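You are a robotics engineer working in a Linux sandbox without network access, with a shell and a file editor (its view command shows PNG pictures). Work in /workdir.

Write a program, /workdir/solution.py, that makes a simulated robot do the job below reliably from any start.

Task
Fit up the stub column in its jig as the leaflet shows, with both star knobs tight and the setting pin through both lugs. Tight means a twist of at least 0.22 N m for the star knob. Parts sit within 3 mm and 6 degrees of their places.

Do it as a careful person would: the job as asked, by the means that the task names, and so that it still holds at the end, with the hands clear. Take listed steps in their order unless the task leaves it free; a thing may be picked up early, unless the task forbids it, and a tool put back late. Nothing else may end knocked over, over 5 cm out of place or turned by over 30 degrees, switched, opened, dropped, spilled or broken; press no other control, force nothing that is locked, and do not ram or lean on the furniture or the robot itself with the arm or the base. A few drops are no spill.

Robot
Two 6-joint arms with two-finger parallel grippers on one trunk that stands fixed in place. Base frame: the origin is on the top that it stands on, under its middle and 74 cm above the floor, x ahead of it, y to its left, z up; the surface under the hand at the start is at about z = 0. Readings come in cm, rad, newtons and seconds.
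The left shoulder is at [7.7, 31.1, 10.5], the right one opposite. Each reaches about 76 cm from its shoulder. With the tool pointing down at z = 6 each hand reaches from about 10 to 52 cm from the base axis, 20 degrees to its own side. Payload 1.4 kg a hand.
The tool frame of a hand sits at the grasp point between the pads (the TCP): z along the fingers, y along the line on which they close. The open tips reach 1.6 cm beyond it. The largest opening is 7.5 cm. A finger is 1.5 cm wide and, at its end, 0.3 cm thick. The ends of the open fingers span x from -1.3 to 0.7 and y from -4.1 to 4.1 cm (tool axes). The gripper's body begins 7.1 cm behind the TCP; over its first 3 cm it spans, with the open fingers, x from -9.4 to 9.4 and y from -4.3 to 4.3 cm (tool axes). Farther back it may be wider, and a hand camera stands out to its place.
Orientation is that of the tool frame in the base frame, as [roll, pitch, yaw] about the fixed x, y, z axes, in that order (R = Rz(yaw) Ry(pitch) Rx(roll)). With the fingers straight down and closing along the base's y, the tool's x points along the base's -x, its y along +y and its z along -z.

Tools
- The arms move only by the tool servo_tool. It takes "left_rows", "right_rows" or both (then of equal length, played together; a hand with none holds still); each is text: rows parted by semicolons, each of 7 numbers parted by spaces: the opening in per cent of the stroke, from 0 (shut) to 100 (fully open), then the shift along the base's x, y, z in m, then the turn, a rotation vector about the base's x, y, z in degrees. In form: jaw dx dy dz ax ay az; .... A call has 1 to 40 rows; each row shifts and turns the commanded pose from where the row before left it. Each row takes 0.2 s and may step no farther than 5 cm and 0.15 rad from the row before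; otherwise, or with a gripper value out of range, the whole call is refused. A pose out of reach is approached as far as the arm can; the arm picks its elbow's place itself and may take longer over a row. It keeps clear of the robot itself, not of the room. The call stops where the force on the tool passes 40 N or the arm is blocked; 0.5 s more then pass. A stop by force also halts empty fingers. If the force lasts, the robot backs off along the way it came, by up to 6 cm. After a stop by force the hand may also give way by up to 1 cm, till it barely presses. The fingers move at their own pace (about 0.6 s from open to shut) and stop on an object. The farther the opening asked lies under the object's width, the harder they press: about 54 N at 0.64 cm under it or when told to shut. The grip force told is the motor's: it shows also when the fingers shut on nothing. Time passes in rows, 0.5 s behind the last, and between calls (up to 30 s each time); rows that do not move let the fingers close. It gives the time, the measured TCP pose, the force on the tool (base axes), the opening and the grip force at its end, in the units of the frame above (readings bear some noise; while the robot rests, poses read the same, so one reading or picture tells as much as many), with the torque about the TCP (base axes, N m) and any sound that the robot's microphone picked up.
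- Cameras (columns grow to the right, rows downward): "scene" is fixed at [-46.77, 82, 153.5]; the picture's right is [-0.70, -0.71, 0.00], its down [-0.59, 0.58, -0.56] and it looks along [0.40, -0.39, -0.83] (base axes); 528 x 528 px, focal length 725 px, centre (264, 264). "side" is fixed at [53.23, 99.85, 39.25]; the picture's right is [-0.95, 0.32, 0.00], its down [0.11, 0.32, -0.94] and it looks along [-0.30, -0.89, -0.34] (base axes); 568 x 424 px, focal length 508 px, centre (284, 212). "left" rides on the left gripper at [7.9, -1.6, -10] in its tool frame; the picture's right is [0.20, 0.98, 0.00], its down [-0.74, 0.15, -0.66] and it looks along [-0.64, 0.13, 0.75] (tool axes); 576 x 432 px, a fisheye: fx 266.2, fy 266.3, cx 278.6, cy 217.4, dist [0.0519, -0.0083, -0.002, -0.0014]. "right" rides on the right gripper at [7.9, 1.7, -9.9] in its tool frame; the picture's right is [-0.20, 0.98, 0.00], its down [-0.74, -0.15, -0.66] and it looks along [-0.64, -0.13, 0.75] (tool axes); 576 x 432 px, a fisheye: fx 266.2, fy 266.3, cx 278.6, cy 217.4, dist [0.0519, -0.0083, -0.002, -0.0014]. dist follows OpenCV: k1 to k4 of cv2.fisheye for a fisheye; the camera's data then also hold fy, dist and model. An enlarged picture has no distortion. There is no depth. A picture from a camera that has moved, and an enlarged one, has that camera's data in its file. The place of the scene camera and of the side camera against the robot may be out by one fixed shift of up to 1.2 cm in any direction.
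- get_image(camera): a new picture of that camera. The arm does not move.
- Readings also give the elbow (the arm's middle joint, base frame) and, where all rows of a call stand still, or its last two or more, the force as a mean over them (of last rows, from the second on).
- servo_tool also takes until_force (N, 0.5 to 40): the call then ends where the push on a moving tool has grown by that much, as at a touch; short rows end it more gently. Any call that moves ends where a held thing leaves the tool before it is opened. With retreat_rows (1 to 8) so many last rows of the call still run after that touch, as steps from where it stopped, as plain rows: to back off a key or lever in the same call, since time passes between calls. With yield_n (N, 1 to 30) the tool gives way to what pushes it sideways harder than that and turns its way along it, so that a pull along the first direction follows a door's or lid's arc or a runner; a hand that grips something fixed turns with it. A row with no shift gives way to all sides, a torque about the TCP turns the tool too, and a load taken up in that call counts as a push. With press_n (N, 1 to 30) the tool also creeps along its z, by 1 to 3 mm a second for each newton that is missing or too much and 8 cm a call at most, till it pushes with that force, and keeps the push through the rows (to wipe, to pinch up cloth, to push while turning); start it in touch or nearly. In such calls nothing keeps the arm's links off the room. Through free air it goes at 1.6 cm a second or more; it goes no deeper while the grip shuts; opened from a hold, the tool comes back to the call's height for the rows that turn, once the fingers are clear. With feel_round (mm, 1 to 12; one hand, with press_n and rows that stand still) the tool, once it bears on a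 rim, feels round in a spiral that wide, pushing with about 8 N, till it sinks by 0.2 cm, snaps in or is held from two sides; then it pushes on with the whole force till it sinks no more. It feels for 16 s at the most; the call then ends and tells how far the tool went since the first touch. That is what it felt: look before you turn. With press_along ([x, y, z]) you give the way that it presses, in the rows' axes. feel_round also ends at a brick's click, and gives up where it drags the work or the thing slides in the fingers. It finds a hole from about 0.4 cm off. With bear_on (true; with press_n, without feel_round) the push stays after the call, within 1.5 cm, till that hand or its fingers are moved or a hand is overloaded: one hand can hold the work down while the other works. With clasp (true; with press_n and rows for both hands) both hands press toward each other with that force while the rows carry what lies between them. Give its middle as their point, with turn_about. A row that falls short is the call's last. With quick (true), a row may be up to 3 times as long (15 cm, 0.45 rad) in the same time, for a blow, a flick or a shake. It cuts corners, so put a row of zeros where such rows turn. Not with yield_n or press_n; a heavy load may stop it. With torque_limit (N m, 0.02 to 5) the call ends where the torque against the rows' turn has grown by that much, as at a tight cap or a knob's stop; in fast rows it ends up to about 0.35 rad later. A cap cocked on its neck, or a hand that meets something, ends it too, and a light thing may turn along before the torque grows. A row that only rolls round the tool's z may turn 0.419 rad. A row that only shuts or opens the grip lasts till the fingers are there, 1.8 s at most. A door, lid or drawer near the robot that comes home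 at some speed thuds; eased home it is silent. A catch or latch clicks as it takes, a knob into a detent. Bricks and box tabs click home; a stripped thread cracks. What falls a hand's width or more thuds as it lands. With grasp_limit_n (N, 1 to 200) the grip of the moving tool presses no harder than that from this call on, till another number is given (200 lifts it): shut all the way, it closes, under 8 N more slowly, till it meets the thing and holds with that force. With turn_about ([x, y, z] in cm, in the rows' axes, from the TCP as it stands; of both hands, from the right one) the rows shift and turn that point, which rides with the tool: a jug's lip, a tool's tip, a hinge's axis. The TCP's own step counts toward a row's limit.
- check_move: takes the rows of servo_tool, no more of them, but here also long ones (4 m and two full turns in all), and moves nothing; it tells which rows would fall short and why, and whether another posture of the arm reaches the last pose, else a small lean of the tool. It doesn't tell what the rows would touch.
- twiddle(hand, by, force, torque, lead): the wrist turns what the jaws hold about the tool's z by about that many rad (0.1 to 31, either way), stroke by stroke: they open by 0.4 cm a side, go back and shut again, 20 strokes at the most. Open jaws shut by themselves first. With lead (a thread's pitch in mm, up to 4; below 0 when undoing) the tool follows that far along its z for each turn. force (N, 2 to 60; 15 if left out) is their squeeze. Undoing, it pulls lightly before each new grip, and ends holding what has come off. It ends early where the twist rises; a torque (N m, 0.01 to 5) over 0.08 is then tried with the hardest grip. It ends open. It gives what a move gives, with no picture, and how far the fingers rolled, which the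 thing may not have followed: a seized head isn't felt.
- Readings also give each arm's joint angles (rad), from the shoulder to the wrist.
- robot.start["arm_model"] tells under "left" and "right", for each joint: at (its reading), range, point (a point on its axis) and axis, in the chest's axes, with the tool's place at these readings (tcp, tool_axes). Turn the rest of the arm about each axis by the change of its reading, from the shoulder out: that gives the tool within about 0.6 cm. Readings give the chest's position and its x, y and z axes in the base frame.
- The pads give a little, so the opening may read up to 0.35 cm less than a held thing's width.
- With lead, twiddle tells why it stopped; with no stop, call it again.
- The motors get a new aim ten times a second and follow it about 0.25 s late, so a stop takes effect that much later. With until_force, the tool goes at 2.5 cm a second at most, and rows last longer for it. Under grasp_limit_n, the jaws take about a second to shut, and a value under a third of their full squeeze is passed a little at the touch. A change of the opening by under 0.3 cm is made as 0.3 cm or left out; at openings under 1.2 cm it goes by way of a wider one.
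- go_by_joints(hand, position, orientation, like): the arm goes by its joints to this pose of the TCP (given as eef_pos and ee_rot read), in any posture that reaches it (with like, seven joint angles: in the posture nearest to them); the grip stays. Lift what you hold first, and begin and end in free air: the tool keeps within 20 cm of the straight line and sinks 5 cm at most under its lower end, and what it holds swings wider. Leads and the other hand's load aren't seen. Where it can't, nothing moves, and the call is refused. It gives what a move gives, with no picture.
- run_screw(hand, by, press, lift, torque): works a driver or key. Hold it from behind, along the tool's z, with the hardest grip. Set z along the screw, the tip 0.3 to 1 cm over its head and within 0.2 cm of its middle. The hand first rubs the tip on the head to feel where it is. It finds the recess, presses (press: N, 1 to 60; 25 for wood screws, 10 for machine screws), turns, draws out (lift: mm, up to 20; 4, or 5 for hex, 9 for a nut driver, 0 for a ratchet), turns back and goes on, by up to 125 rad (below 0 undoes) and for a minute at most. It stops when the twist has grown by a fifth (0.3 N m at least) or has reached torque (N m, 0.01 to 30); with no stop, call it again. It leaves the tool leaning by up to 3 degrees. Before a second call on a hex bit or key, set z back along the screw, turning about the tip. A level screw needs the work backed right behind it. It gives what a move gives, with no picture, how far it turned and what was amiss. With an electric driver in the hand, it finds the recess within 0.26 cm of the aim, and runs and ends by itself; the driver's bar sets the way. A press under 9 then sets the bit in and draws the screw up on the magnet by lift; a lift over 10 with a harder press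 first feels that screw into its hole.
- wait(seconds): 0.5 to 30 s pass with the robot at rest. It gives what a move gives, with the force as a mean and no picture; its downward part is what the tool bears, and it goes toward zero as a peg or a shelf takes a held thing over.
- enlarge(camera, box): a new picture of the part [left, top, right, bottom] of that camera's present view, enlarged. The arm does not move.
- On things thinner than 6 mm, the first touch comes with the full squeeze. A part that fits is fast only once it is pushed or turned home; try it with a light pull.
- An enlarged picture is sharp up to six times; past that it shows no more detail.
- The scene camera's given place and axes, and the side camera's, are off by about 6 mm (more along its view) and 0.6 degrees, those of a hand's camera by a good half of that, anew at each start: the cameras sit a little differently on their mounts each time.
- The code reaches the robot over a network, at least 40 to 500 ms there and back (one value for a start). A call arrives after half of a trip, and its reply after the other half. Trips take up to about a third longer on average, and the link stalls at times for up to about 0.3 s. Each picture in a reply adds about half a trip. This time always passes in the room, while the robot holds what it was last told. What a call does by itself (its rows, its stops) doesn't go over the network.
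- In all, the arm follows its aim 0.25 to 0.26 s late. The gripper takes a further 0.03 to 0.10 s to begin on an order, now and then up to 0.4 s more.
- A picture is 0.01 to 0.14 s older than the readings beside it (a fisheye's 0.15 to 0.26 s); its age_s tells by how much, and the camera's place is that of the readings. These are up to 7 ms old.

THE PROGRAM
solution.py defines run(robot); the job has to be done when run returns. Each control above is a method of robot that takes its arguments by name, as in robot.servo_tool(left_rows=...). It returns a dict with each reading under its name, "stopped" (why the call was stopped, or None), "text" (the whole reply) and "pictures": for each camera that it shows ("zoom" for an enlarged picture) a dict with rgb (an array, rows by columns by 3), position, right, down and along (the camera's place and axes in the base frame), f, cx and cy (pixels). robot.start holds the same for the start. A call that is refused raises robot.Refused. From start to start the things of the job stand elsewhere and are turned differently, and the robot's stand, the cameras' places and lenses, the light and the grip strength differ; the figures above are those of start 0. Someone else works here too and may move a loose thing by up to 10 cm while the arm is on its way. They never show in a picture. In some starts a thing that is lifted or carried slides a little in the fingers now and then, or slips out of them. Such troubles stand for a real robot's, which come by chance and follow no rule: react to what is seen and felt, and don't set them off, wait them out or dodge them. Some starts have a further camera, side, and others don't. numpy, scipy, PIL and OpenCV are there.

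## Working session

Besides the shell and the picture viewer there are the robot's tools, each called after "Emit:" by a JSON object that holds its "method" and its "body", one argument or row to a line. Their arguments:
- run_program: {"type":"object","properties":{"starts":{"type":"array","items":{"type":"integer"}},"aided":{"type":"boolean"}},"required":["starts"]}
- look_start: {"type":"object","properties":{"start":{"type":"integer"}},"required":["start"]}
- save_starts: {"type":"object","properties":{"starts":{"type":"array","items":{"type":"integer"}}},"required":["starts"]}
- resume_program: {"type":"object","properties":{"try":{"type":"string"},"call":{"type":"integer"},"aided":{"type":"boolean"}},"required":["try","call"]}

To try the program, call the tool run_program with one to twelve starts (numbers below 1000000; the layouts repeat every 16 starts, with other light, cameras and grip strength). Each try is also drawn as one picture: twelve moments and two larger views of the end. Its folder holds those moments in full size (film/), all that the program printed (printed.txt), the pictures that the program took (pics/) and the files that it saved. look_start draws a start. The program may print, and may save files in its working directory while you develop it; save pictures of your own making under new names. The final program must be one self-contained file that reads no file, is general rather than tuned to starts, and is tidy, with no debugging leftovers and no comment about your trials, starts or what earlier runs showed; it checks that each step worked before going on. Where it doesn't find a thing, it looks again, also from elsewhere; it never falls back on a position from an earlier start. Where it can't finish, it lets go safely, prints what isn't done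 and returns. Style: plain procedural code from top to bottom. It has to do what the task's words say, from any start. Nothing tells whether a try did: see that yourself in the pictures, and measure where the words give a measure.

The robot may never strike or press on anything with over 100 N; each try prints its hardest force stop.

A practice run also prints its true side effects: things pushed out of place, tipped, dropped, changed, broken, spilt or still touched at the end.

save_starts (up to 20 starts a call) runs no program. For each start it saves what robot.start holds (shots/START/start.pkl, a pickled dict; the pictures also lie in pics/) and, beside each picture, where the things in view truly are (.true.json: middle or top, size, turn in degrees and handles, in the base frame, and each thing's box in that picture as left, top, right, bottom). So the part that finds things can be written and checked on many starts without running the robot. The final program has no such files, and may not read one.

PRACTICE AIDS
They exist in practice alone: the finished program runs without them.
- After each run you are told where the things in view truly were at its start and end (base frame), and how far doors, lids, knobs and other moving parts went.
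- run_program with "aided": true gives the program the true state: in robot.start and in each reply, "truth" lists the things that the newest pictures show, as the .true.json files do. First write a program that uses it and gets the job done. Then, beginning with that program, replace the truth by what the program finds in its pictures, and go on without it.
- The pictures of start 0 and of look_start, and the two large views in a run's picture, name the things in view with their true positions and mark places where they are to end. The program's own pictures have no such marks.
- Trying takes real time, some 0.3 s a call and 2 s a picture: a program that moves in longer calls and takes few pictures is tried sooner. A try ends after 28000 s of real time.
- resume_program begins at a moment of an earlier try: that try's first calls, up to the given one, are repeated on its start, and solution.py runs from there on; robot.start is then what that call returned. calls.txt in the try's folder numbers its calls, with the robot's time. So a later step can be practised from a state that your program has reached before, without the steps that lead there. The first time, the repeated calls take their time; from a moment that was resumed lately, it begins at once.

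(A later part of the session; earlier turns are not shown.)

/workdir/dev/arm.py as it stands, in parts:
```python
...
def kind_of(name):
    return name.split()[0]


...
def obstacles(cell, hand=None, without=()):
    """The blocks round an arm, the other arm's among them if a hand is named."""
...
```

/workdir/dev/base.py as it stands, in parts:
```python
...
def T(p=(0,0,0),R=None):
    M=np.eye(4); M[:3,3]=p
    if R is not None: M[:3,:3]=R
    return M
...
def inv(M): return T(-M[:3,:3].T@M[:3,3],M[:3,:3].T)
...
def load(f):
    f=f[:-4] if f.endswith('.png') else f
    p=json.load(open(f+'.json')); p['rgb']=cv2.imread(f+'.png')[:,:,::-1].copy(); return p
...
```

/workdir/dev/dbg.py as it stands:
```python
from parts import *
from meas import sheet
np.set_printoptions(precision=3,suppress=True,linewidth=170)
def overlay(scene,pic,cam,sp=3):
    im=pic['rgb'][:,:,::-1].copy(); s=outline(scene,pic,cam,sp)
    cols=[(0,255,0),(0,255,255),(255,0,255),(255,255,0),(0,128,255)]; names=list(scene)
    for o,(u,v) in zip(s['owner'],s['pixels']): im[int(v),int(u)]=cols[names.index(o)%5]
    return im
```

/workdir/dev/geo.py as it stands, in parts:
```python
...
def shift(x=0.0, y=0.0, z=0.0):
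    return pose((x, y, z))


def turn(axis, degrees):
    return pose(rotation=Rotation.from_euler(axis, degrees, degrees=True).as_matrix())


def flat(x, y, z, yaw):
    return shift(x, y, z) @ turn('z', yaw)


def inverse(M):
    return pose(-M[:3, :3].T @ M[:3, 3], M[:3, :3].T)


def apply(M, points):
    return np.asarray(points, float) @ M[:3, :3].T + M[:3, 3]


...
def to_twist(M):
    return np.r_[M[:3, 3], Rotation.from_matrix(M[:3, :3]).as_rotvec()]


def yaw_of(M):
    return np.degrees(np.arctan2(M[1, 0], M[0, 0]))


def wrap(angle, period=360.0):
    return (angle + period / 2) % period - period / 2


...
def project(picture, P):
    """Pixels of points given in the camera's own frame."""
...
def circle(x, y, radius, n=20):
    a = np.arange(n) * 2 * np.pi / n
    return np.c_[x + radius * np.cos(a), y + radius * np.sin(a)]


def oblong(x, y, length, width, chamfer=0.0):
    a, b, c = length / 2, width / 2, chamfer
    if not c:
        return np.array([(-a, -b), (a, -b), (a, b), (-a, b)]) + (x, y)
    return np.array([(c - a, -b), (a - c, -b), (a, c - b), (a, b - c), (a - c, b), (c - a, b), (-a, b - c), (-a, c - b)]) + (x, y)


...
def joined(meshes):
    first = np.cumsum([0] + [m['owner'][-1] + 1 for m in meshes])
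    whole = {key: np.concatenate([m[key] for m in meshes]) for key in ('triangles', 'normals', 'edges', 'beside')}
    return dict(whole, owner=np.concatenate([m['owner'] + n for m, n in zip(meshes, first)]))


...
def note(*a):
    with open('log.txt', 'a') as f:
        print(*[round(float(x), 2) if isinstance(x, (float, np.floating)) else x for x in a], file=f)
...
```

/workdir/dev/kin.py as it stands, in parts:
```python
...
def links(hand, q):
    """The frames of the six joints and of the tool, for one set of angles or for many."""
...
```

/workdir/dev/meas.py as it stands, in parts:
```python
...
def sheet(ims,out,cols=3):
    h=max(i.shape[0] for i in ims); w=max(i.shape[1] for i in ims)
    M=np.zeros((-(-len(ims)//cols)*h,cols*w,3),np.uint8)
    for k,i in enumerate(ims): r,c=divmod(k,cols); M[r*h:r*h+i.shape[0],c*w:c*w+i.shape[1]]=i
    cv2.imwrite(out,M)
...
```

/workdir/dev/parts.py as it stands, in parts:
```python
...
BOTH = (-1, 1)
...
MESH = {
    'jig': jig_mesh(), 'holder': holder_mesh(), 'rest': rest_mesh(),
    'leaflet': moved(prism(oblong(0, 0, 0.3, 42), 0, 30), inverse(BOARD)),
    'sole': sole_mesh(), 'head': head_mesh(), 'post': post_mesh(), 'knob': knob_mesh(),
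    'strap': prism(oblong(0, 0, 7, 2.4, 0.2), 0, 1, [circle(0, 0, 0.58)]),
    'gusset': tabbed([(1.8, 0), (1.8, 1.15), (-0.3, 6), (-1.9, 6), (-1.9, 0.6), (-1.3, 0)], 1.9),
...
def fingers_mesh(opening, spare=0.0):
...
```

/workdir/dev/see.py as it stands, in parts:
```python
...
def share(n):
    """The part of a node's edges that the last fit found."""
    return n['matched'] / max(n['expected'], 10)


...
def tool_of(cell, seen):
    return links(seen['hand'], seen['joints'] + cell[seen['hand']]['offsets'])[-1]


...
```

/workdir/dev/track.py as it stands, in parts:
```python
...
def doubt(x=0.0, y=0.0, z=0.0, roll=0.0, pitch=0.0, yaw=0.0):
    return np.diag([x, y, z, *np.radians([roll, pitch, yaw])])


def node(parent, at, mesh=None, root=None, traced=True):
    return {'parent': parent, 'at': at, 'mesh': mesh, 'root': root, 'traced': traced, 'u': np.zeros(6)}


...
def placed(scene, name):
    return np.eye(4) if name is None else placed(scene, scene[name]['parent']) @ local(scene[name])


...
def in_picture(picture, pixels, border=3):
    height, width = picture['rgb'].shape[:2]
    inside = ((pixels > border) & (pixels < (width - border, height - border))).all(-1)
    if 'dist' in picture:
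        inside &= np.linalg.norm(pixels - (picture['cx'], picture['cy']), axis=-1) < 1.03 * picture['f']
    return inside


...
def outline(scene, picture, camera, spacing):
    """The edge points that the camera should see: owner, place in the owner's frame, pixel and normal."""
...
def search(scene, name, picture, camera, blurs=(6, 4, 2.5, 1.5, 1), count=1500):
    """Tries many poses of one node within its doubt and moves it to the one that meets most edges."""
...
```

View /tmp/m1.png

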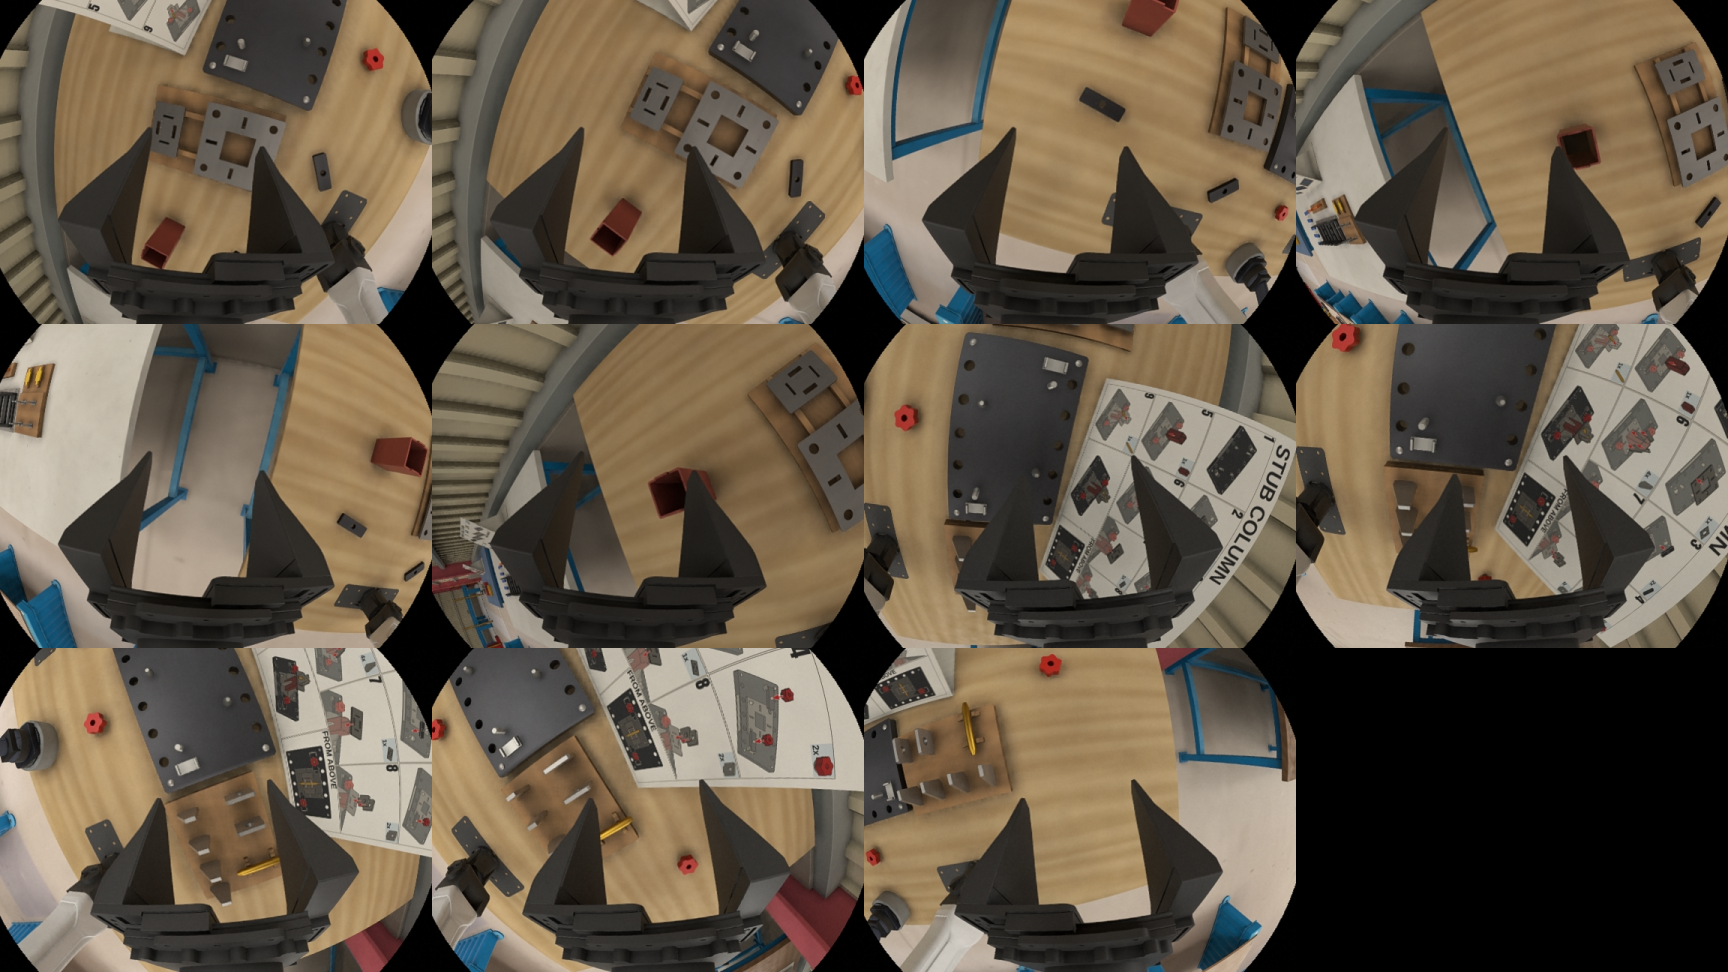

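```bash
cd /workdir/dev; cat > find.py <<'E'
from see import *

# ---------------------------------------------------------------- finding things on the bench

CELL = 0.4
GROUND = np.stack(np.meshgrid(np.arange(-4, 100, CELL), np.arange(-75, 95, CELL)), -1)

# What rides on the two trays, in their frames.
LOADS = {'rest': {'sole': shift(0, -5.25, 2), 'head': shift(0, 7.75, 2)},
         'holder': {**{f'gusset {k + 1}': flat(-4.25, 7.5 - 5 * k, 2, 180) for k in range(4)},
                    **{f'lug {k + 1}': shift(4.25, 7.5 - 5 * k, 2) for k in range(2)}, 'pin': shift(4.25, -5.5, 3.45)}}

# How a thing shows from above: its colour, at which heights, where, and the turn after which it looks the same.
SIGNS = {'jig': ('grey', [2], [oblong(0, 0, 19, 30)], 180),
         'leaflet': ('white', [0.3], [oblong(1, 0, 2, 42)], 360),
         'rest': ('grey', [2.6], [oblong(0, -5.25, 13, 13), oblong(0, 7.75, 9.4, 5.6)], 360),
         'holder': ('brass', [3.45], [oblong(4.25, -5.5, 8.4, 1.2)], 360),
         'post': ('red', [1.5, 5, 8.5], [oblong(0, 0, 5, 5)], 90),
         'strap': ('black', [0.8], [oblong(0, 0, 7, 2.4)], 180),
         'knob': ('red', [2], [circle(0, 0, 1.8)], 7.5)}


def colour_maps(cell, seen):
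    """Sorts a picture's pixels by how they differ from the bench's wood; 'clear' leaves out the gripper."""
    if 'colours' not in seen:
        picture, mount = seen['picture'], cell[seen['hand']]['mount']
        height, width = picture['rgb'].shape[:2]
        clear = in_picture(picture, np.stack(np.meshgrid(np.arange(width), np.arange(height)), -1)).astype(np.uint8)
        for triangle in joined([fingers_mesh(seen['opening'], 0.15), PALM])['triangles']:
            rim = np.linspace(triangle, np.roll(triangle, -1, 0), 6).transpose(1, 0, 2).reshape(-1, 3)
            cv2.fillPoly(clear, [project(picture, apply(inverse(mount), rim)).astype(np.int32)], 0)
        r, g, b = np.log(cv2.GaussianBlur(picture['rgb'].astype(np.float32), (0, 0), 0.8) + 6).transpose(2, 0, 1)
        values = np.stack([r - g, g - b, g], -1)
        likely = (clear > 0) & (values[..., 1] > 0.2) & (values[..., 0] < 0.6) & (values[..., 2] > 4.1)
        red, yellow, light = (values - np.median(values[likely if likely.any() else clear > 0], 0)).transpose(2, 0, 1)
        grey = np.clip((-yellow - red - 0.2) / 0.2, 0, 1)
        seen['colours'] = {'clear': clear.astype(np.float32), 'grey': grey, 'black': grey * np.clip((-light - 0.2) / 0.3, 0, 1),
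                           'white': grey * np.clip((light + 0.3) / 0.2, 0, 1), 'red': np.clip((red - 0.25) / 0.2, 0, 1),
                           'brass': np.clip((yellow - 0.3) / 0.3, 0, 1) * (red < 0.5)}
    return seen['colours']


def plan_view(cell, views, colour, level):
    """The bench from above at one height: 1 where the views show the colour, -1 where not, 0 where unseen."""
    total, weight = 0, 1e-7
    for seen in views:
        P = apply(inverse(tool_of(cell, seen) @ cell[seen['hand']]['mount']), np.dstack([GROUND, np.full(GROUND.shape[:2], level)]))
        pixels = (project(seen['picture'], P) - 0.5).astype(np.float32)
        shown, clear = (cv2.remap(colour_maps(cell, seen)[key].astype(np.float32), pixels, None, cv2.INTER_LINEAR) for key in (colour, 'clear'))
        trust = clear * (P[..., 2] > 0) / np.linalg.norm(P, axis=2) ** 3
        total, weight = total + trust * (2 * shown - 1), weight + trust
    return (total / weight).astype(np.float32)


def candidates(cell, views, kind, count):
    """The poses at which the plan view is most like the thing's sign, each with its score."""
    colour, levels, patches, period = SIGNS[kind]
    plan = np.min([plan_view(cell, views, colour, level) for level in levels], 0)
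    half = int(np.abs(np.vstack(patches)).max() * 1.3 / CELL) + 6
    yaws, scores = np.arange(0, period, 2.5 if half > 40 else 7.5), []
    for yaw in yaws:
        inside = np.zeros((2 * half + 1, 2 * half + 1), np.uint8)
        for patch in patches:
            cv2.fillPoly(inside, [np.round((patch @ turn('z', yaw)[:2, :2].T / CELL + half) * 16).astype(np.int32)], 1, shift=4)
        ring = cv2.dilate(inside, cv2.getStructuringElement(cv2.MORPH_ELLIPSE, (9, 9))) - inside
        if kind == 'leaflet':
            ring = ring * (((np.indices(inside.shape).T - half) @ turn('z', yaw)[:2, :2])[..., 0] * CELL < 2)
        scores.append(cv2.filter2D(plan, -1, (inside / inside.sum() - ring / ring.sum()).astype(np.float32) / 2))
    scores, found = np.array(scores), []
    for _ in range(count):
        k, row, column = np.unravel_index(scores.argmax(), scores.shape)
        found.append((flat(*GROUND[row, column], 0, yaws[k]), scores[k, row, column]))
        alike = np.abs(wrap(yaws - yaws[k], period)) < 91
        scores[alike, max(row - 8, 0):row + 9, max(column - 8, 0):column + 9] = -1
    return found
E
cat > t2.py <<'E'
from find import *
from meas import sheet
ims=[]
for st in (28,29,18,21,26,19):
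    cell=pickle.load(open(f'../runs/008_start{st}/cell.pkl','rb'))
    t0=time.time()
    for kind,n in (('jig',2),('leaflet',2),('rest',2),('holder',3),('post',2),('strap',4),('knob',4)):
        print(st,kind,' | '.join(f'{M[0,3]:.1f} {M[1,3]:.1f} {yaw_of(M):.0f} s{s:.2f}' for M,s in candidates(cell,cell['views'],kind,n)))
    print(time.time()-t0)
    im=np.dstack([plan_view(cell,cell['views'],c,l) for c,l in(('grey',2),('brass',3.4),('red',2))])
    ims.append((im[::-1]*127+127).astype(np.uint8))
sheet(ims,'/tmp/m1.png',6)
E
python3 t2.py
```

```text
28 jig 32.8 -4.6 0 s0.72 | 32.8 -8.2 178 s0.50
28 leaflet 78.0 -57.0 58 s0.60 | 70.0 -51.8 58 s0.58
28 rest 37.2 21.4 -83 s0.63 | 26.8 20.2 98 s0.47
28 holder 22.8 84.2 142 s0.40 | 1.2 -50.2 -90 s0.36 | 27.6 94.6 -142 s0.35
28 post 38.4 45.8 0 s0.40 | 60.0 -75.0 0 s0.37
28 strap 16.4 19.0 135 s0.55 | 7.2 -32.2 45 s0.55 | 22.0 47.8 75 s0.55 | -0.0 92.6 128 s0.51
28 knob 82.0 -52.6 0 s0.60 | 78.0 -33.0 0 s0.53 | 85.6 -54.6 0 s0.51 | 15.6 -1.8 0 s0.49
3.626832962036133
29 jig 40.0 16.2 135 s0.83 | 36.8 12.6 135 s0.60
29 leaflet 82.0 -26.6 63 s0.60 | 78.4 -24.6 63 s0.52
29 rest 55.2 42.2 -130 s0.61 | 54.4 49.4 -38 s0.49
29 holder 25.2 -6.2 -38 s0.45 | 24.8 -19.8 142 s0.45 | 2.4 -46.2 -98 s0.35
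29 post 80.8 40.6 0 s0.58 | 15.6 -60.2 45 s0.54
29 strap 46.8 58.2 45 s0.65 | 43.2 77.0 22 s0.55 | 68.0 52.6 60 s0.54 | 68.4 -21.4 150 s0.53
29 knob 48.0 1.0 0 s0.67 | 33.2 -25.0 0 s0.62 | 16.8 -60.2 0 s0.43 | 90.8 -21.4 0 s0.40
3.532818555831909
18 jig 31.6 25.8 0 s0.67 | 31.6 22.2 0 s0.53
18 leaflet 83.6 63.0 -58 s0.47 | 87.2 65.4 -58 s0.45
18 rest 38.4 51.4 -100 s0.56 | 33.6 57.4 -8 s0.41
18 holder 28.0 -5.8 -30 s0.67 | 29.6 -19.4 150 s0.64 | 31.6 -7.4 -38 s0.38
18 post 39.6 -56.2 0 s0.60 | 18.0 61.4 53 s0.51
18 strap 8.0 50.2 150 s0.68 | 44.4 76.6 120 s0.61 | 56.0 -69.0 112 s0.58 | 49.2 -55.8 112 s0.57
18 knob 57.6 -3.8 0 s0.81 | 48.4 16.2 0 s0.63 | 38.4 -55.0 0 s0.50 | 20.0 -43.0 0 s0.39
3.540489673614502
21 jig 31.6 13.8 0 s0.84 | 31.6 17.4 178 s0.66
21 leaflet 68.8 -10.6 85 s0.57 | 64.4 -10.2 85 s0.54
21 rest 23.6 41.4 -88 s0.62 | 18.0 46.6 2 s0.44
21 holder 42.8 -47.4 68 s0.32 | 56.0 -43.8 -112 s0.32 | 2.8 -44.2 -98 s0.31
21 post 39.6 -58.6 82 s0.59 | 69.6 -75.0 45 s0.50
21 strap 47.2 36.6 68 s0.66 | 54.8 44.6 68 s0.65 | 73.2 -12.6 172 s0.55 | 6.0 22.6 172 s0.51
21 knob 43.6 -12.2 0 s0.67 | 38.8 -56.6 0 s0.51 | 18.0 -16.2 0 s0.50 | 48.4 20.6 0 s0.48
3.4769556522369385
26 jig 32.4 4.2 0 s0.85 | 32.0 7.8 2 s0.61
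26 leaflet 74.8 -16.6 80 s0.48 | 70.8 -15.8 80 s0.44
26 rest 30.0 32.6 -112 s0.46 | 35.6 18.2 -3 s0.41
26 holder 49.2 -28.2 -150 s0.59 | 36.0 -23.8 38 s0.59 | 45.6 -30.6 -158 s0.37
26 post 40.0 -67.4 0 s0.60 | 48.8 30.2 30 s0.57
26 strap 5.6 87.8 112 s0.61 | -4.0 -29.8 0 s0.56 | 28.8 53.4 75 s0.54 | 10.0 -36.2 75 s0.53
26 knob 10.0 2.6 0 s0.52 | 39.2 -66.2 0 s0.49 | 54.4 -65.4 0 s0.48 | 18.4 -27.0 0 s0.47
3.38653564453125
19 jig 31.6 24.6 0 s0.86 | 31.6 28.2 178 s0.62
19 leaflet 81.2 -18.2 -3 s0.61 | 80.8 -21.8 -3 s0.58
19 rest 39.6 52.6 -90 s0.51 | 39.6 33.4 -90 s0.44
19 holder 32.8 -14.2 -165 s0.42 | 21.6 -5.8 15 s0.42 | 2.4 -45.8 -98 s0.35
19 post 46.8 72.2 60 s0.76 | 76.8 -75.0 0 s0.52
19 strap 44.0 94.6 0 s0.57 | 40.4 94.6 0 s0.53 | 47.6 35.8 22 s0.53 | 40.0 -66.6 128 s0.50
19 knob 36.8 7.4 0 s0.59 | 49.2 1.8 0 s0.47 | 81.6 -75.0 0 s0.43 | 38.0 -56.2 0 s0.42
3.460282802581787
```

View /tmp/m1.png

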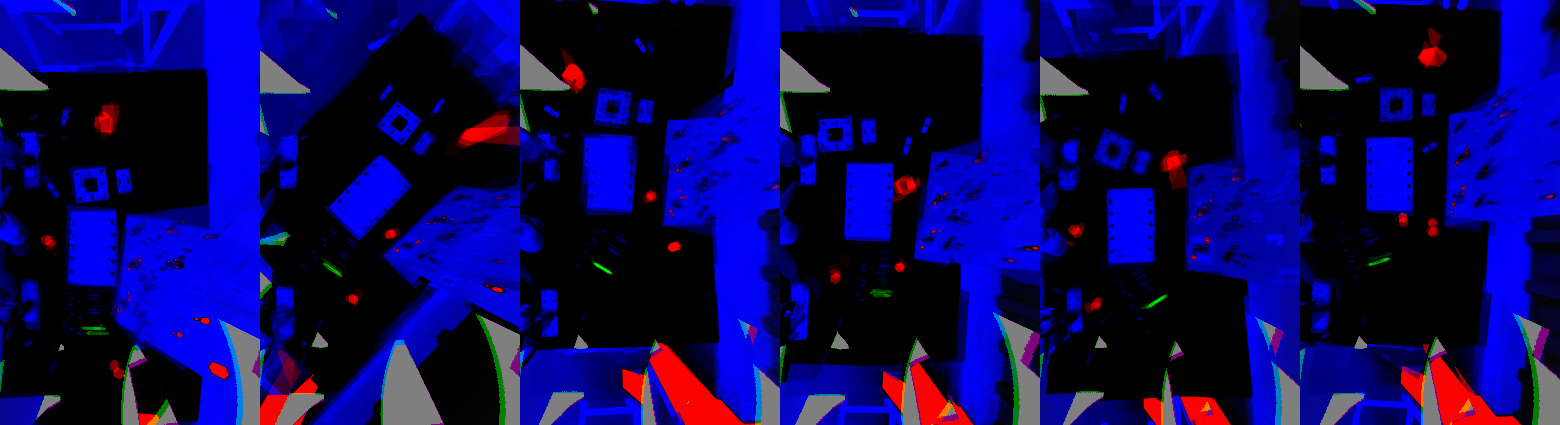

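```bash
cd /workdir/dev; python3 - <<'E'
s=open('find.py').read()
s=s.replace("""'leaflet': ('white', [0.3], [oblong(1, 0, 2, 42)], 360)""","""'leaflet': ('grey', [0.3], [oblong(1.2, 0, 2, 42)], 360)""")
s=s.replace("""                           'white': grey * np.clip((light + 0.3) / 0.2, 0, 1), 'red': np.clip((red - 0.25) / 0.2, 0, 1),
""","""                           'wood': (np.abs(red) < 0.15) & (np.abs(yellow) < 0.15), 'red': np.clip((red - 0.25) / 0.2, 0, 1),
""")
s=s.replace('''def candidates(''','''def bench_top(cell):
    """Which cells of the ground lie on the bench: the hull of its largest stretch of wood."""
    wood = cv2.morphologyEx((plan_view(cell, cell['views'], 'wood', 0) > 0.3).astype(np.uint8), cv2.MORPH_OPEN, np.ones((7, 7)))
    patches = [c for c in cv2.findContours(wood, cv2.RETR_EXTERNAL, cv2.CHAIN_APPROX_SIMPLE)[0] if cv2.contourArea(c) > 2000]
    if not patches:
        return np.ones_like(wood)
    return cv2.fillConvexPoly(np.zeros_like(wood), cv2.convexHull(np.vstack(patches)), 1)


def candidates(''')
s=s.replace("""            ring = ring * (((np.indices(inside.shape).T - half) @ turn('z', yaw)[:2, :2])[..., 0] * CELL < 2)
""","""            back, aside = ((np.indices(inside.shape).T - half) @ turn('z', yaw)[:2, :2] * CELL).T.transpose(0, 2, 1)
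            ring = ring * (back < 1.5) * np.where(np.abs(aside) > 21, 8, 1)
""")
s=s.replace("scores, found = np.array(scores), []","scores, found = np.array(scores) * cv2.erode(cell['bench'], np.ones((9, 9))), []")
s+='''

def scene_of(cell, hand, tool, opening, things, unsure):
    """The things, with the hand at a pose about as unsure as given, its fingers and its camera."""
    scene = {name: dict(n, u=np.zeros(6)) for name, n in things.items()}
    scene[hand] = node(None, tool, root=unsure)
    scene['fingers'] = node(hand, np.eye(4), joined([fingers_mesh(opening, 0.05), PALM]), traced=False)
    scene['camera'] = node(hand, cell[hand]['mount'])
    return scene


def calibrate_joints(cell, jig):
    """Finds the joints' offsets and the jig's pose from all the views that show the jig."""
    sightings = []
    for seen in cell['views']:
        hand = seen['hand']
        if 'on jig' not in seen:
            scene = scene_of(cell, hand, tool_of(cell, seen), seen['opening'], {'jig': node(None, jig, MESH['jig'])}, doubt(1, 1, 0.6, 3, 3, 3))
            seen['on jig'] = None
            if len(outline(scene, seen['picture'], 'camera', 5)['own']) > 130:
                search(scene, hand, seen['picture'], 'camera')
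                fit(scene, [(seen['picture'], 'camera')], (6, 4, 3, 2))
                note('jig view', hand, share(scene['jig']), scene['jig']['expected'])
                if share(scene['jig']) > 0.45:
                    spread = 4 * scene[hand]['covariance'] + doubt(0.07, 0.07, 0.07, 0.15, 0.15, 0.15) ** 2
                    seen['on jig'] = inverse(jig) @ placed(scene, hand), np.linalg.inv(np.linalg.cholesky(spread))
        if seen['on jig']:
            sightings.append((hand, seen['joints'], *seen['on jig']))

    def misses(x):
        offsets, M = dict(zip(SIDE, x[:12].reshape(2, 6))), jig @ flat(x[12], x[13], 0, x[14])
        rows = [weight @ to_twist(inverse(M @ tool) @ links(hand, q + offsets[hand])[-1]) for hand, q, tool, weight in sightings]
        return np.concatenate(rows + [np.degrees(x[:12]) / np.tile([0.5, 0.7, 1, 4, 4, 4], 2), x[12:] / 5])

    x = least_squares(misses, np.zeros(15), loss='soft_l1').x
    for hand, offsets in zip(SIDE, x[:12].reshape(2, 6)):
        cell[hand]['offsets'] = offsets
    note('offsets', np.degrees(x[:12]), 'rms', np.sqrt(np.mean(misses(x) ** 2)))
    return jig @ flat(x[12], x[13], 0, x[14]), {hand: sum(s[0] == hand for s in sightings) for hand in SIDE}
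'''
open('find.py','w').write(s)
E
cat > t2.py <<'E'
from find import *
from meas import sheet
import geo,find
find.note=lambda *a:print(*[round(float(x), 2) if isinstance(x, (float, np.floating)) else x for x in a],end='; ')
ims=[]
for st in (28,29,18,21,26,19):
    cell=pickle.load(open(f'../runs/008_start{st}/cell.pkl','rb'))
    t0=time.time()
    cell['bench']=bench_top(cell)
    jig,n=calibrate_joints(cell,candidates(cell,cell['views'],'jig',1)[0][0]); print('\n',jig[:2,3],yaw_of(jig),n)
    cell['bench']=bench_top(cell)
    for kind,n in (('leaflet',2),('rest',2),('holder',3),('post',2),('strap',4),('knob',4)):
        print(st,kind,' | '.join(f'{M[0,3]:.1f} {M[1,3]:.1f} {yaw_of(M):.0f} s{s:.2f}' for M,s in candidates(cell,cell['views'],kind,n)))
    print(time.time()-t0)
    im=np.dstack([plan_view(cell,cell['views'],c,l) for c,l in(('grey',2),('brass',3.4),('red',2))])
    ims.append(((im*100+100)+50*cell['bench'][...,None])[::-1].astype(np.uint8))
    cell['jig']=jig
    for v in cell['views']: v['picture'].pop('maps',0); v['picture'].pop('gradients',0); v.pop('colours')
    pickle.dump(cell,open(f'/tmp/cell{st}.pkl','wb'))
sheet(ims,'/tmp/m1.png',6)
E
python3 t2.py
```

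```text
jig view left 0.81 221.0; jig view left 0.79 176.0; jig view right 0.79 392.0; jig view right 0.75 279.0; jig view right 0.82 253.0; jig view right 0.76 203.0; offsets [-0.48 -0.22  0.33  1.7  -0.94 -0.3   0.52 -0.16  0.53  1.54 -1.51  3.3 ] rms 0.77; 
 [31.24 -5.32] 0.11936276497988121 {'left': 2, 'right': 4}
28 leaflet 42.8 -13.4 -8 s0.78 | 43.2 -9.8 -8 s0.65
28 rest 36.0 20.6 -85 s0.69 | 25.2 19.8 92 s0.54
28 holder 28.4 -31.8 0 s0.67 | 36.8 -42.6 180 s0.67 | 40.4 -41.8 -173 s0.38
28 post 61.2 -75.0 45 s0.52 | 37.6 43.8 75 s0.46
28 strap 14.4 18.6 135 s0.71 | 22.0 45.8 82 s0.60 | 6.8 -35.8 53 s0.59 | 7.6 -24.6 90 s0.51
28 knob 14.0 -3.8 0 s0.86 | 41.2 -52.2 0 s0.82 | 75.2 -31.4 0 s0.49 | 59.6 -73.0 0 s0.40
6.563010931015015
jig view left 0.79 348.0; jig view left 0.77 375.0; jig view right 0.71 232.0; jig view right 0.65 121.0; offsets [-0.07 -0.38 -0.19 -0.45  0.84 -0.3   0.63 -0.06  0.03 -3.17 -1.26 -0.24] rms 0.41; 
 [40.83 16.73] 136.35776108326965 {'left': 2, 'right': 2}
29 leaflet 63.6 7.0 -45 s0.64 | 45.6 7.4 138 s0.63
29 rest 55.6 43.0 -130 s0.66 | 54.8 50.2 -40 s0.51
29 holder 27.2 -5.8 -38 s0.70 | 27.2 -19.8 142 s0.67 | 23.6 -4.2 -30 s0.43
29 post 82.0 41.0 30 s0.56 | 85.6 41.4 82 s0.42
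29 strap 46.8 59.0 45 s0.66 | 68.8 53.8 60 s0.62 | 72.4 -21.4 150 s0.56 | 8.4 24.2 90 s0.51
29 knob 50.8 1.8 0 s0.86 | 35.2 -25.8 0 s0.78 | 79.6 41.0 0 s0.39 | 20.0 -44.6 0 s0.36
5.514849901199341
jig view left 0.77 288.0; jig view left 0.78 319.0; jig view left 0.7 307.0; jig view left 0.74 248.0; offsets [ 0.01 -0.34 -0.29  0.37 -0.23  4.25 -0.   -0.    0.   -0.    0.    0.  ] rms 0.59; 
 [31.98 24.67] -0.18285265974679313 {'left': 4, 'right': 0}
18 leaflet 55.6 26.2 -3 s0.69 | 41.2 28.6 180 s0.60
18 rest 38.4 50.2 -95 s0.70 | 27.6 51.4 85 s0.52
18 holder 28.0 -5.8 -30 s0.67 | 29.6 -19.4 150 s0.64 | 31.6 -7.4 -38 s0.38
18 post 17.6 61.4 60 s0.62 | -4.0 42.6 82 s0.33
18 strap 45.2 77.4 135 s0.71 | 8.0 49.4 158 s0.68 | 6.0 37.8 172 s0.54 | 6.4 21.8 7 s0.52
18 knob 57.6 -3.8 0 s0.81 | 48.4 16.2 0 s0.69 | 18.8 59.4 0 s0.41 | 14.4 64.6 0 s0.38
5.754300117492676
jig view left 0.78 333.0; jig view left 0.78 318.0; jig view left 0.76 142.0; jig view right 0.76 202.0; jig view right 0.75 131.0; offsets [-0.02 -0.26 -0.12 -0.99  1.62  2.15  0.96 -0.42 -0.54 -3.88  0.3   1.71] rms 0.72; 
 [32.73 15.27] 0.8686292197448322 {'left': 3, 'right': 2}
21 leaflet 56.4 14.6 -5 s0.74 | 56.0 11.0 -5 s0.59
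21 rest 24.0 42.6 -85 s0.63 | 18.0 47.0 7 s0.46
21 holder 35.2 -16.6 0 s0.63 | 43.6 -27.4 180 s0.63 | 40.0 -27.8 172 s0.37
21 post 46.0 21.4 15 s0.47 | 21.6 -46.2 68 s0.31
21 strap 55.2 46.2 68 s0.68 | 47.6 37.8 68 s0.68 | 8.8 24.6 90 s0.49 | 60.4 19.4 68 s0.48
21 knob 47.2 -10.6 0 s0.85 | 21.2 -15.4 0 s0.82 | 49.2 22.2 0 s0.43 | 21.6 -45.8 0 s0.39
5.899475812911987
jig view left 0.8 316.0; jig view left 0.82 241.0; jig view right 0.81 288.0; jig view right 0.77 201.0; jig view right 0.8 216.0; jig view right 0.74 143.0; offsets [-0.25 -0.81 -0.15  0.04  0.46 -2.91 -0.17 -0.01 -0.1   0.99  0.99 -3.12] rms 0.59; 
 [31.9   5.28] -0.43643377471159517 {'left': 2, 'right': 4}
26 leaflet 22.4 11.4 -3 s0.58 | 41.6 -0.6 180 s0.57
26 rest 29.2 33.4 -112 s0.57 | 34.8 19.0 -3 s0.44
26 holder 35.2 -22.6 30 s0.67 | 48.0 -27.8 -150 s0.67 | 44.4 -30.2 -158 s0.36
26 post 48.4 29.8 7 s0.69 | 19.6 -40.6 68 s0.34
26 strap 42.4 58.6 135 s0.69 | 28.8 54.2 82 s0.63 | 7.2 -35.0 53 s0.58 | 8.0 35.8 90 s0.53
26 knob 9.6 4.6 0 s0.84 | 16.8 -25.8 0 s0.84 | 50.4 -63.4 0 s0.48 | 47.6 30.2 0 s0.43
6.352701663970947
jig view left 0.71 296.0; jig view left 0.7 313.0; jig view left 0.74 276.0; jig view left 0.66 233.0; jig view left 0.77 203.0; offsets [ 0.   -0.01 -0.62 -0.52 -0.77  1.11 -0.   -0.    0.    0.   -0.   -0.  ] rms 0.67; 
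 [32.42 24.83] -0.284967963550628 {'left': 5, 'right': 0}
19 leaflet 41.6 19.4 180 s0.59 | 41.6 23.0 180 s0.58
19 rest 40.4 53.0 -90 s0.54 | 40.4 33.0 -90 s0.44
19 holder 32.8 -14.2 -165 s0.42 | 21.6 -5.8 15 s0.42 | 23.6 85.8 142 s0.36
19 post 47.6 72.6 53 s0.76 | -4.0 72.2 45 s0.25
19 strap 22.0 64.6 7 s0.61 | 49.2 35.8 22 s0.58 | 8.4 24.2 90 s0.50 | 8.4 35.8 90 s0.48
19 knob 37.6 6.6 0 s0.72 | 49.2 2.2 0 s0.47 | 46.4 72.6 0 s0.38 | 12.8 61.4 0 s0.27
6.141533851623535
```

View /tmp/m1.png

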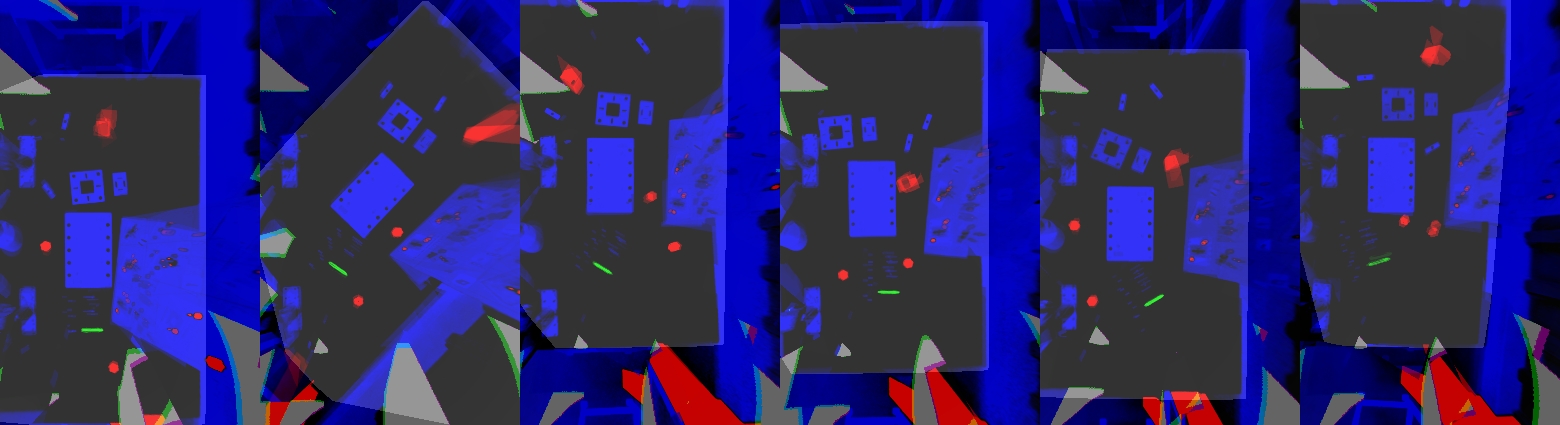

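```bash
cd /workdir/dev; ls
python3 - <<'E'
s=open('find.py').read()
s=s.replace('''    plan = np.min([plan_view(cell, views, colour, level) for level in levels], 0)
''','''    plan = np.min([plan_view(cell, views, colour, level) for level in levels], 0)
    plan[taken(cell, without)] = -0.5
''')
s=s.replace("def candidates(cell, views, kind, count):",'''def taken(cell, without=()):
    """Which cells of the ground lie under the robot's stand or a known thing."""
    mask = np.zeros(GROUND.shape[:2], np.uint8)
    for back, half in zip(*obstacles(dict(cell, unseen=[]), without=without)):
        corners = apply(inverse(back), np.array(list(itertools.product(BOTH, repeat=3))) * (half + 0.3))
        cv2.fillConvexPoly(mask, cv2.convexHull(((corners[:, :2] - GROUND[0, 0]) / CELL).round().astype(np.int32)), 1)
    return mask > 0


def candidates(cell, views, kind, count, without=()):''')
s=s.replace("""    yaws, scores = np.arange(0, period, 2.5 if half > 40 else 7.5), []
""","""    yaws, scores = np.arange(0, period, 3 if half > 40 else 7.5) - period // 2, []
""")
s=s.replace("oblong(1.2, 0, 2, 42)], 360)","oblong(1.2, 0, 2, 42)], 150)")
s+='''

def group(name, M):
    """The nodes of a thing at a pose, with what it bears."""
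    nodes = {name: node(None, M, MESH[kind_of(name)])}
    return nodes | {part: node(name, at, MESH[kind_of(part)]) for part, at in LOADS.get(name, {}).items()}


def confirm(cell, views, name, M):
    """Fits a candidate to the two views that show most of it; gives its pose and the share of its edges found."""
    scenes = []
    for seen in views:
        scene = scene_of(cell, seen['hand'], tool_of(cell, seen), seen['opening'], group(name, M), doubt(0.2, 0.2, 0.2, 0.3, 0.3, 0.3))
        scenes.append((len(outline(scene, seen['picture'], 'camera', 3)['own']), scene, seen['picture']))
    results = [(M, 0.0)]
    for count, scene, picture in sorted(scenes, key=lambda entry: -entry[0])[:2]:
        if count > 15:
            scene[name]['root'] = doubt(0.8, 0.8, yaw={'knob': 20, 'post': 25, 'strap': 6}.get(kind_of(name), 2.5))
            search(scene, name, picture, 'camera', count=500)
            fit(scene, [(picture, 'camera')], (4, 3, 2), 3)
            nodes = [scene[part] for part in group(name, M)]
            results.append((placed(scene, name), sum(n['matched'] for n in nodes) / max(sum(n['expected'] for n in nodes), 15)))
    return max(results, key=lambda result: result[1])
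'''
open('find.py','w').write(s)
E
cat > t3.py <<'E'
from find import *
from meas import sheet
from dbg import overlay
ims=[]
for st in (28,29,18,21,26,19):
    cell=pickle.load(open(f'/tmp/cell{st}.pkl','rb'))
    t0=time.time(); cell['things'].update(group('jig',cell['jig']))
    for name in ('rest','holder','leaflet','post','strap 1','strap 2','knob 1','knob 2'):
        C=candidates(cell,cell['views'],kind_of(name),3); R=[(*confirm(cell,cell['views'],name,M),s) for M,s in C]
        print(st,name,' | '.join(f'{M[0,3]:.1f} {M[1,3]:.1f} {yaw_of(M):.0f} s{s:.2f} e{e:.2f}' for M,e,s in R))
        cell['things'].update(group(name,max(R,key=lambda r:r[1]*r[2])[0]))
    print(time.time()-t0)
    v=max(cell['views'],key=lambda v:len(outline(scene_of(cell,v['hand'],tool_of(cell,v),7.5,group('leaflet',cell['things']['leaflet']['at']),None),v['picture'],'camera',3)['own']))
    ims.append(overlay(scene_of(cell,v['hand'],tool_of(cell,v),7.5,cell['things'],None),v['picture'],'camera'))
sheet(ims,'/tmp/m1.png',3)
E
python3 t3.py
```

```text
__pycache__
arm.py
base.py
c_fit.py
c_model.py
dbg.py
find.py
geo.py
kin.py
m.py
m_fing.py
m_fing2.py
m_hold.py
m_jig.py
m_more.py
m_rest.py
m_sole.py
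meas.py
parts.py
see.py
t1.py
t2.py
track.py
28 rest 36.1 20.5 -84 s0.71 e0.76 | 25.5 19.5 96 s0.54 e0.58 | 30.2 25.1 5 s0.52 e0.51
28 holder 36.9 -42.9 178 s0.67 e0.16 | 28.5 -31.8 0 s0.67 e0.63 | 38.3 -41.8 -173 s0.38 e0.11
28 leaflet 42.8 -12.9 -7 s0.79 e0.89 | 42.7 -14.1 -6 s0.64 e0.77 | 42.7 -12.6 -7 s0.64 e0.77
28 post 61.0 -75.5 -49 s0.52 e0.50 | 37.7 43.5 -5 s0.46 e0.65 | 46.6 -61.9 -16 s0.25 e0.15
28 strap 1 14.5 18.4 -51 s0.70 e0.86 | 21.9 46.1 77 s0.60 e0.89 | 50.1 -49.7 -0 s0.32 e0.05
28 strap 2 21.9 46.1 77 s0.60 e0.89 | 50.1 -49.7 -0 s0.32 e0.05 | 66.0 -75.0 -90 s0.32 e0.00
28 knob 1 14.1 -3.7 -21 s0.87 e0.84 | 41.3 -52.5 -20 s0.83 e0.83 | 74.7 -31.9 -2 s0.52 e0.28
28 knob 2 41.3 -52.5 -20 s0.83 e0.83 | 74.7 -31.9 -2 s0.52 e0.28 | 59.0 -73.5 15 s0.39 e0.19
7.459539413452148
29 rest 55.6 42.8 -128 s0.66 e0.72 | 54.6 50.4 -38 s0.51 e0.51 | 47.3 49.4 52 s0.51 e0.49
29 holder 26.8 -5.9 -35 s0.70 e0.63 | 27.4 -19.6 145 s0.67 e0.17 | 26.5 -5.4 -35 s0.43 e0.62
29 leaflet 63.4 7.5 -47 s0.64 e0.86 | 61.1 5.0 -43 s0.53 e0.59 | 66.1 7.7 -44 s0.52 e0.74
29 post 81.9 42.0 27 s0.56 e0.40 | 83.6 41.2 -20 s0.42 e0.53 | 19.2 -44.2 -45 s0.33 e0.08
29 strap 1 46.9 59.1 52 s0.66 e0.86 | 69.5 53.9 58 s0.62 e0.82 | 75.6 -20.4 -25 s0.49 e0.46
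29 strap 2 69.5 53.9 58 s0.62 e0.82 | 75.6 -20.4 -25 s0.49 e0.46 | 32.4 -62.4 45 s0.40 e0.26
29 knob 1 50.9 1.8 -2 s0.84 e0.90 | 35.2 -25.4 -28 s0.79 e0.85 | 79.1 41.0 4 s0.47 e0.23
29 knob 2 35.2 -25.4 -28 s0.79 e0.85 | 79.1 41.0 4 s0.47 e0.23 | 19.9 -44.6 2 s0.34 e0.02
7.030182361602783
18 rest 38.5 50.3 -96 s0.71 e0.65 | 33.7 56.0 -6 s0.53 e0.50 | 27.9 51.4 84 s0.53 e0.51
18 holder 28.4 -5.7 -31 s0.67 e0.54 | 29.9 -19.6 150 s0.64 e0.15 | 29.2 -6.2 -32 s0.38 e0.24
18 leaflet 55.9 26.2 -2 s0.69 e0.95 | 76.1 -21.3 3 s0.58 e0.60 | 76.4 -14.1 3 s0.58 e0.79
18 post 17.7 61.0 -32 s0.62 e0.66 | -4.0 43.0 -8 s0.32 e0.04 | 18.3 -42.5 21 s0.28 e0.11
18 strap 1 45.4 77.4 -51 s0.71 e0.81 | 8.3 49.3 -31 s0.68 e0.76 | 63.6 94.4 -4 s0.41 e0.27
18 strap 2 8.3 49.3 -31 s0.68 e0.76 | 63.6 94.4 -4 s0.41 e0.27 | -4.2 38.1 -15 s0.39 e0.25
18 knob 1 58.3 -3.8 13 s0.80 e0.69 | 48.7 16.5 -27 s0.69 e0.75 | 13.8 62.6 -29 s0.54 e0.13
18 knob 2 48.7 16.5 -27 s0.69 e0.75 | 13.8 62.6 -29 s0.54 e0.13 | 19.9 -43.0 -2 s0.38 e0.51
7.214381694793701
21 rest 23.6 42.4 -84 s0.65 e0.70 | 18.0 46.9 5 s0.47 e0.43 | 18.7 36.7 -174 s0.46 e0.42
21 holder 43.4 -27.5 178 s0.63 e0.12 | 35.3 -16.8 -1 s0.63 e0.50 | 39.2 -27.6 175 s0.37 e0.12
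21 leaflet 56.0 14.6 -5 s0.71 e0.97 | 56.8 13.9 -2 s0.59 e0.73 | 56.0 16.0 -5 s0.58 e0.77
21 post 45.6 21.2 21 s0.44 e0.60 | 21.3 -44.5 4 s0.31 e0.14 | -3.9 44.2 -18 s0.29 e0.08
21 strap 1 55.6 46.2 70 s0.68 e0.82 | 47.5 38.0 77 s0.68 e0.83 | -5.1 -33.3 55 s0.40 e0.14
21 strap 2 55.6 46.2 70 s0.68 e0.82 | -5.1 -33.3 55 s0.40 e0.14 | -4.5 39.1 -17 s0.38 e0.27
21 knob 1 47.2 -10.6 13 s0.86 e0.74 | 21.1 -15.4 -27 s0.83 e0.77 | 48.5 23.1 -16 s0.40 e0.24
21 knob 2 47.2 -10.6 13 s0.86 e0.74 | 48.5 23.1 -16 s0.40 e0.24 | 21.6 -45.8 -3 s0.38 e0.00
7.1406049728393555
26 rest 29.2 33.4 -113 s0.58 e0.71 | 19.5 37.5 67 s0.40 e0.49 | 22.6 30.5 157 s0.40 e0.45
26 holder 35.2 -22.9 30 s0.67 e0.68 | 47.9 -28.1 -151 s0.67 e0.14 | 45.6 -29.4 -157 s0.36 e0.08
26 leaflet 55.7 7.3 -3 s0.56 e0.97 | 55.1 6.8 -4 s0.45 e0.92 | 55.5 7.7 -4 s0.44 e0.96
26 post 48.4 29.3 11 s0.69 e0.63 | 19.4 -40.8 -16 s0.34 e0.01 | 7.6 60.7 -1 s0.24 e0.01
26 strap 1 42.4 58.6 -51 s0.69 e0.87 | 28.9 54.3 79 s0.63 e0.89 | 19.3 -41.0 -7 s0.35 e0.02
26 strap 2 28.9 54.3 79 s0.63 e0.89 | 19.3 -41.0 -7 s0.35 e0.02 | -4.5 -41.1 -86 s0.34 e0.36
26 knob 1 16.6 -25.7 -1 s0.83 e0.85 | 9.5 4.7 -6 s0.82 e0.84 | 50.2 -62.9 2 s0.47 e0.09
26 knob 2 9.5 4.7 -6 s0.82 e0.84 | 50.2 -62.9 2 s0.47 e0.09 | 58.0 -64.2 -1 s0.32 e0.37
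6.812352657318115
19 rest 40.5 52.9 -90 s0.54 e0.71 | 35.2 58.1 -0 s0.41 e0.41 | 29.7 52.8 90 s0.41 e0.40
19 holder 33.0 -14.3 -167 s0.42 e0.14 | 21.2 -6.1 17 s0.42 e0.52 | 24.5 86.0 140 s0.36 e0.04
19 leaflet 57.0 29.2 -2 s0.55 e0.97 | 56.2 25.9 -5 s0.55 e0.97 | 57.2 29.6 -2 s0.53 e0.97
19 post 47.6 72.4 -36 s0.76 e0.54 | -4.0 72.2 -45 s0.25 e0.00 | 7.6 62.2 -39 s0.24 e0.02
19 strap 1 21.8 64.5 5 s0.61 e0.85 | 49.4 35.9 28 s0.58 e0.82 | 3.2 -19.4 -3 s0.29 e0.46
19 strap 2 49.4 35.9 28 s0.58 e0.82 | 3.2 -19.4 -3 s0.29 e0.46 | 11.2 63.0 -30 s0.29 e0.00
19 knob 1 37.2 5.9 -24 s0.70 e0.78 | 48.8 2.6 11 s0.48 e0.68 | 51.8 74.8 5 s0.34 e0.25
19 knob 2 48.8 2.6 11 s0.48 e0.68 | 51.8 74.8 5 s0.34 e0.25 | 20.0 -41.8 -3 s0.27 e0.00
7.130265951156616
```

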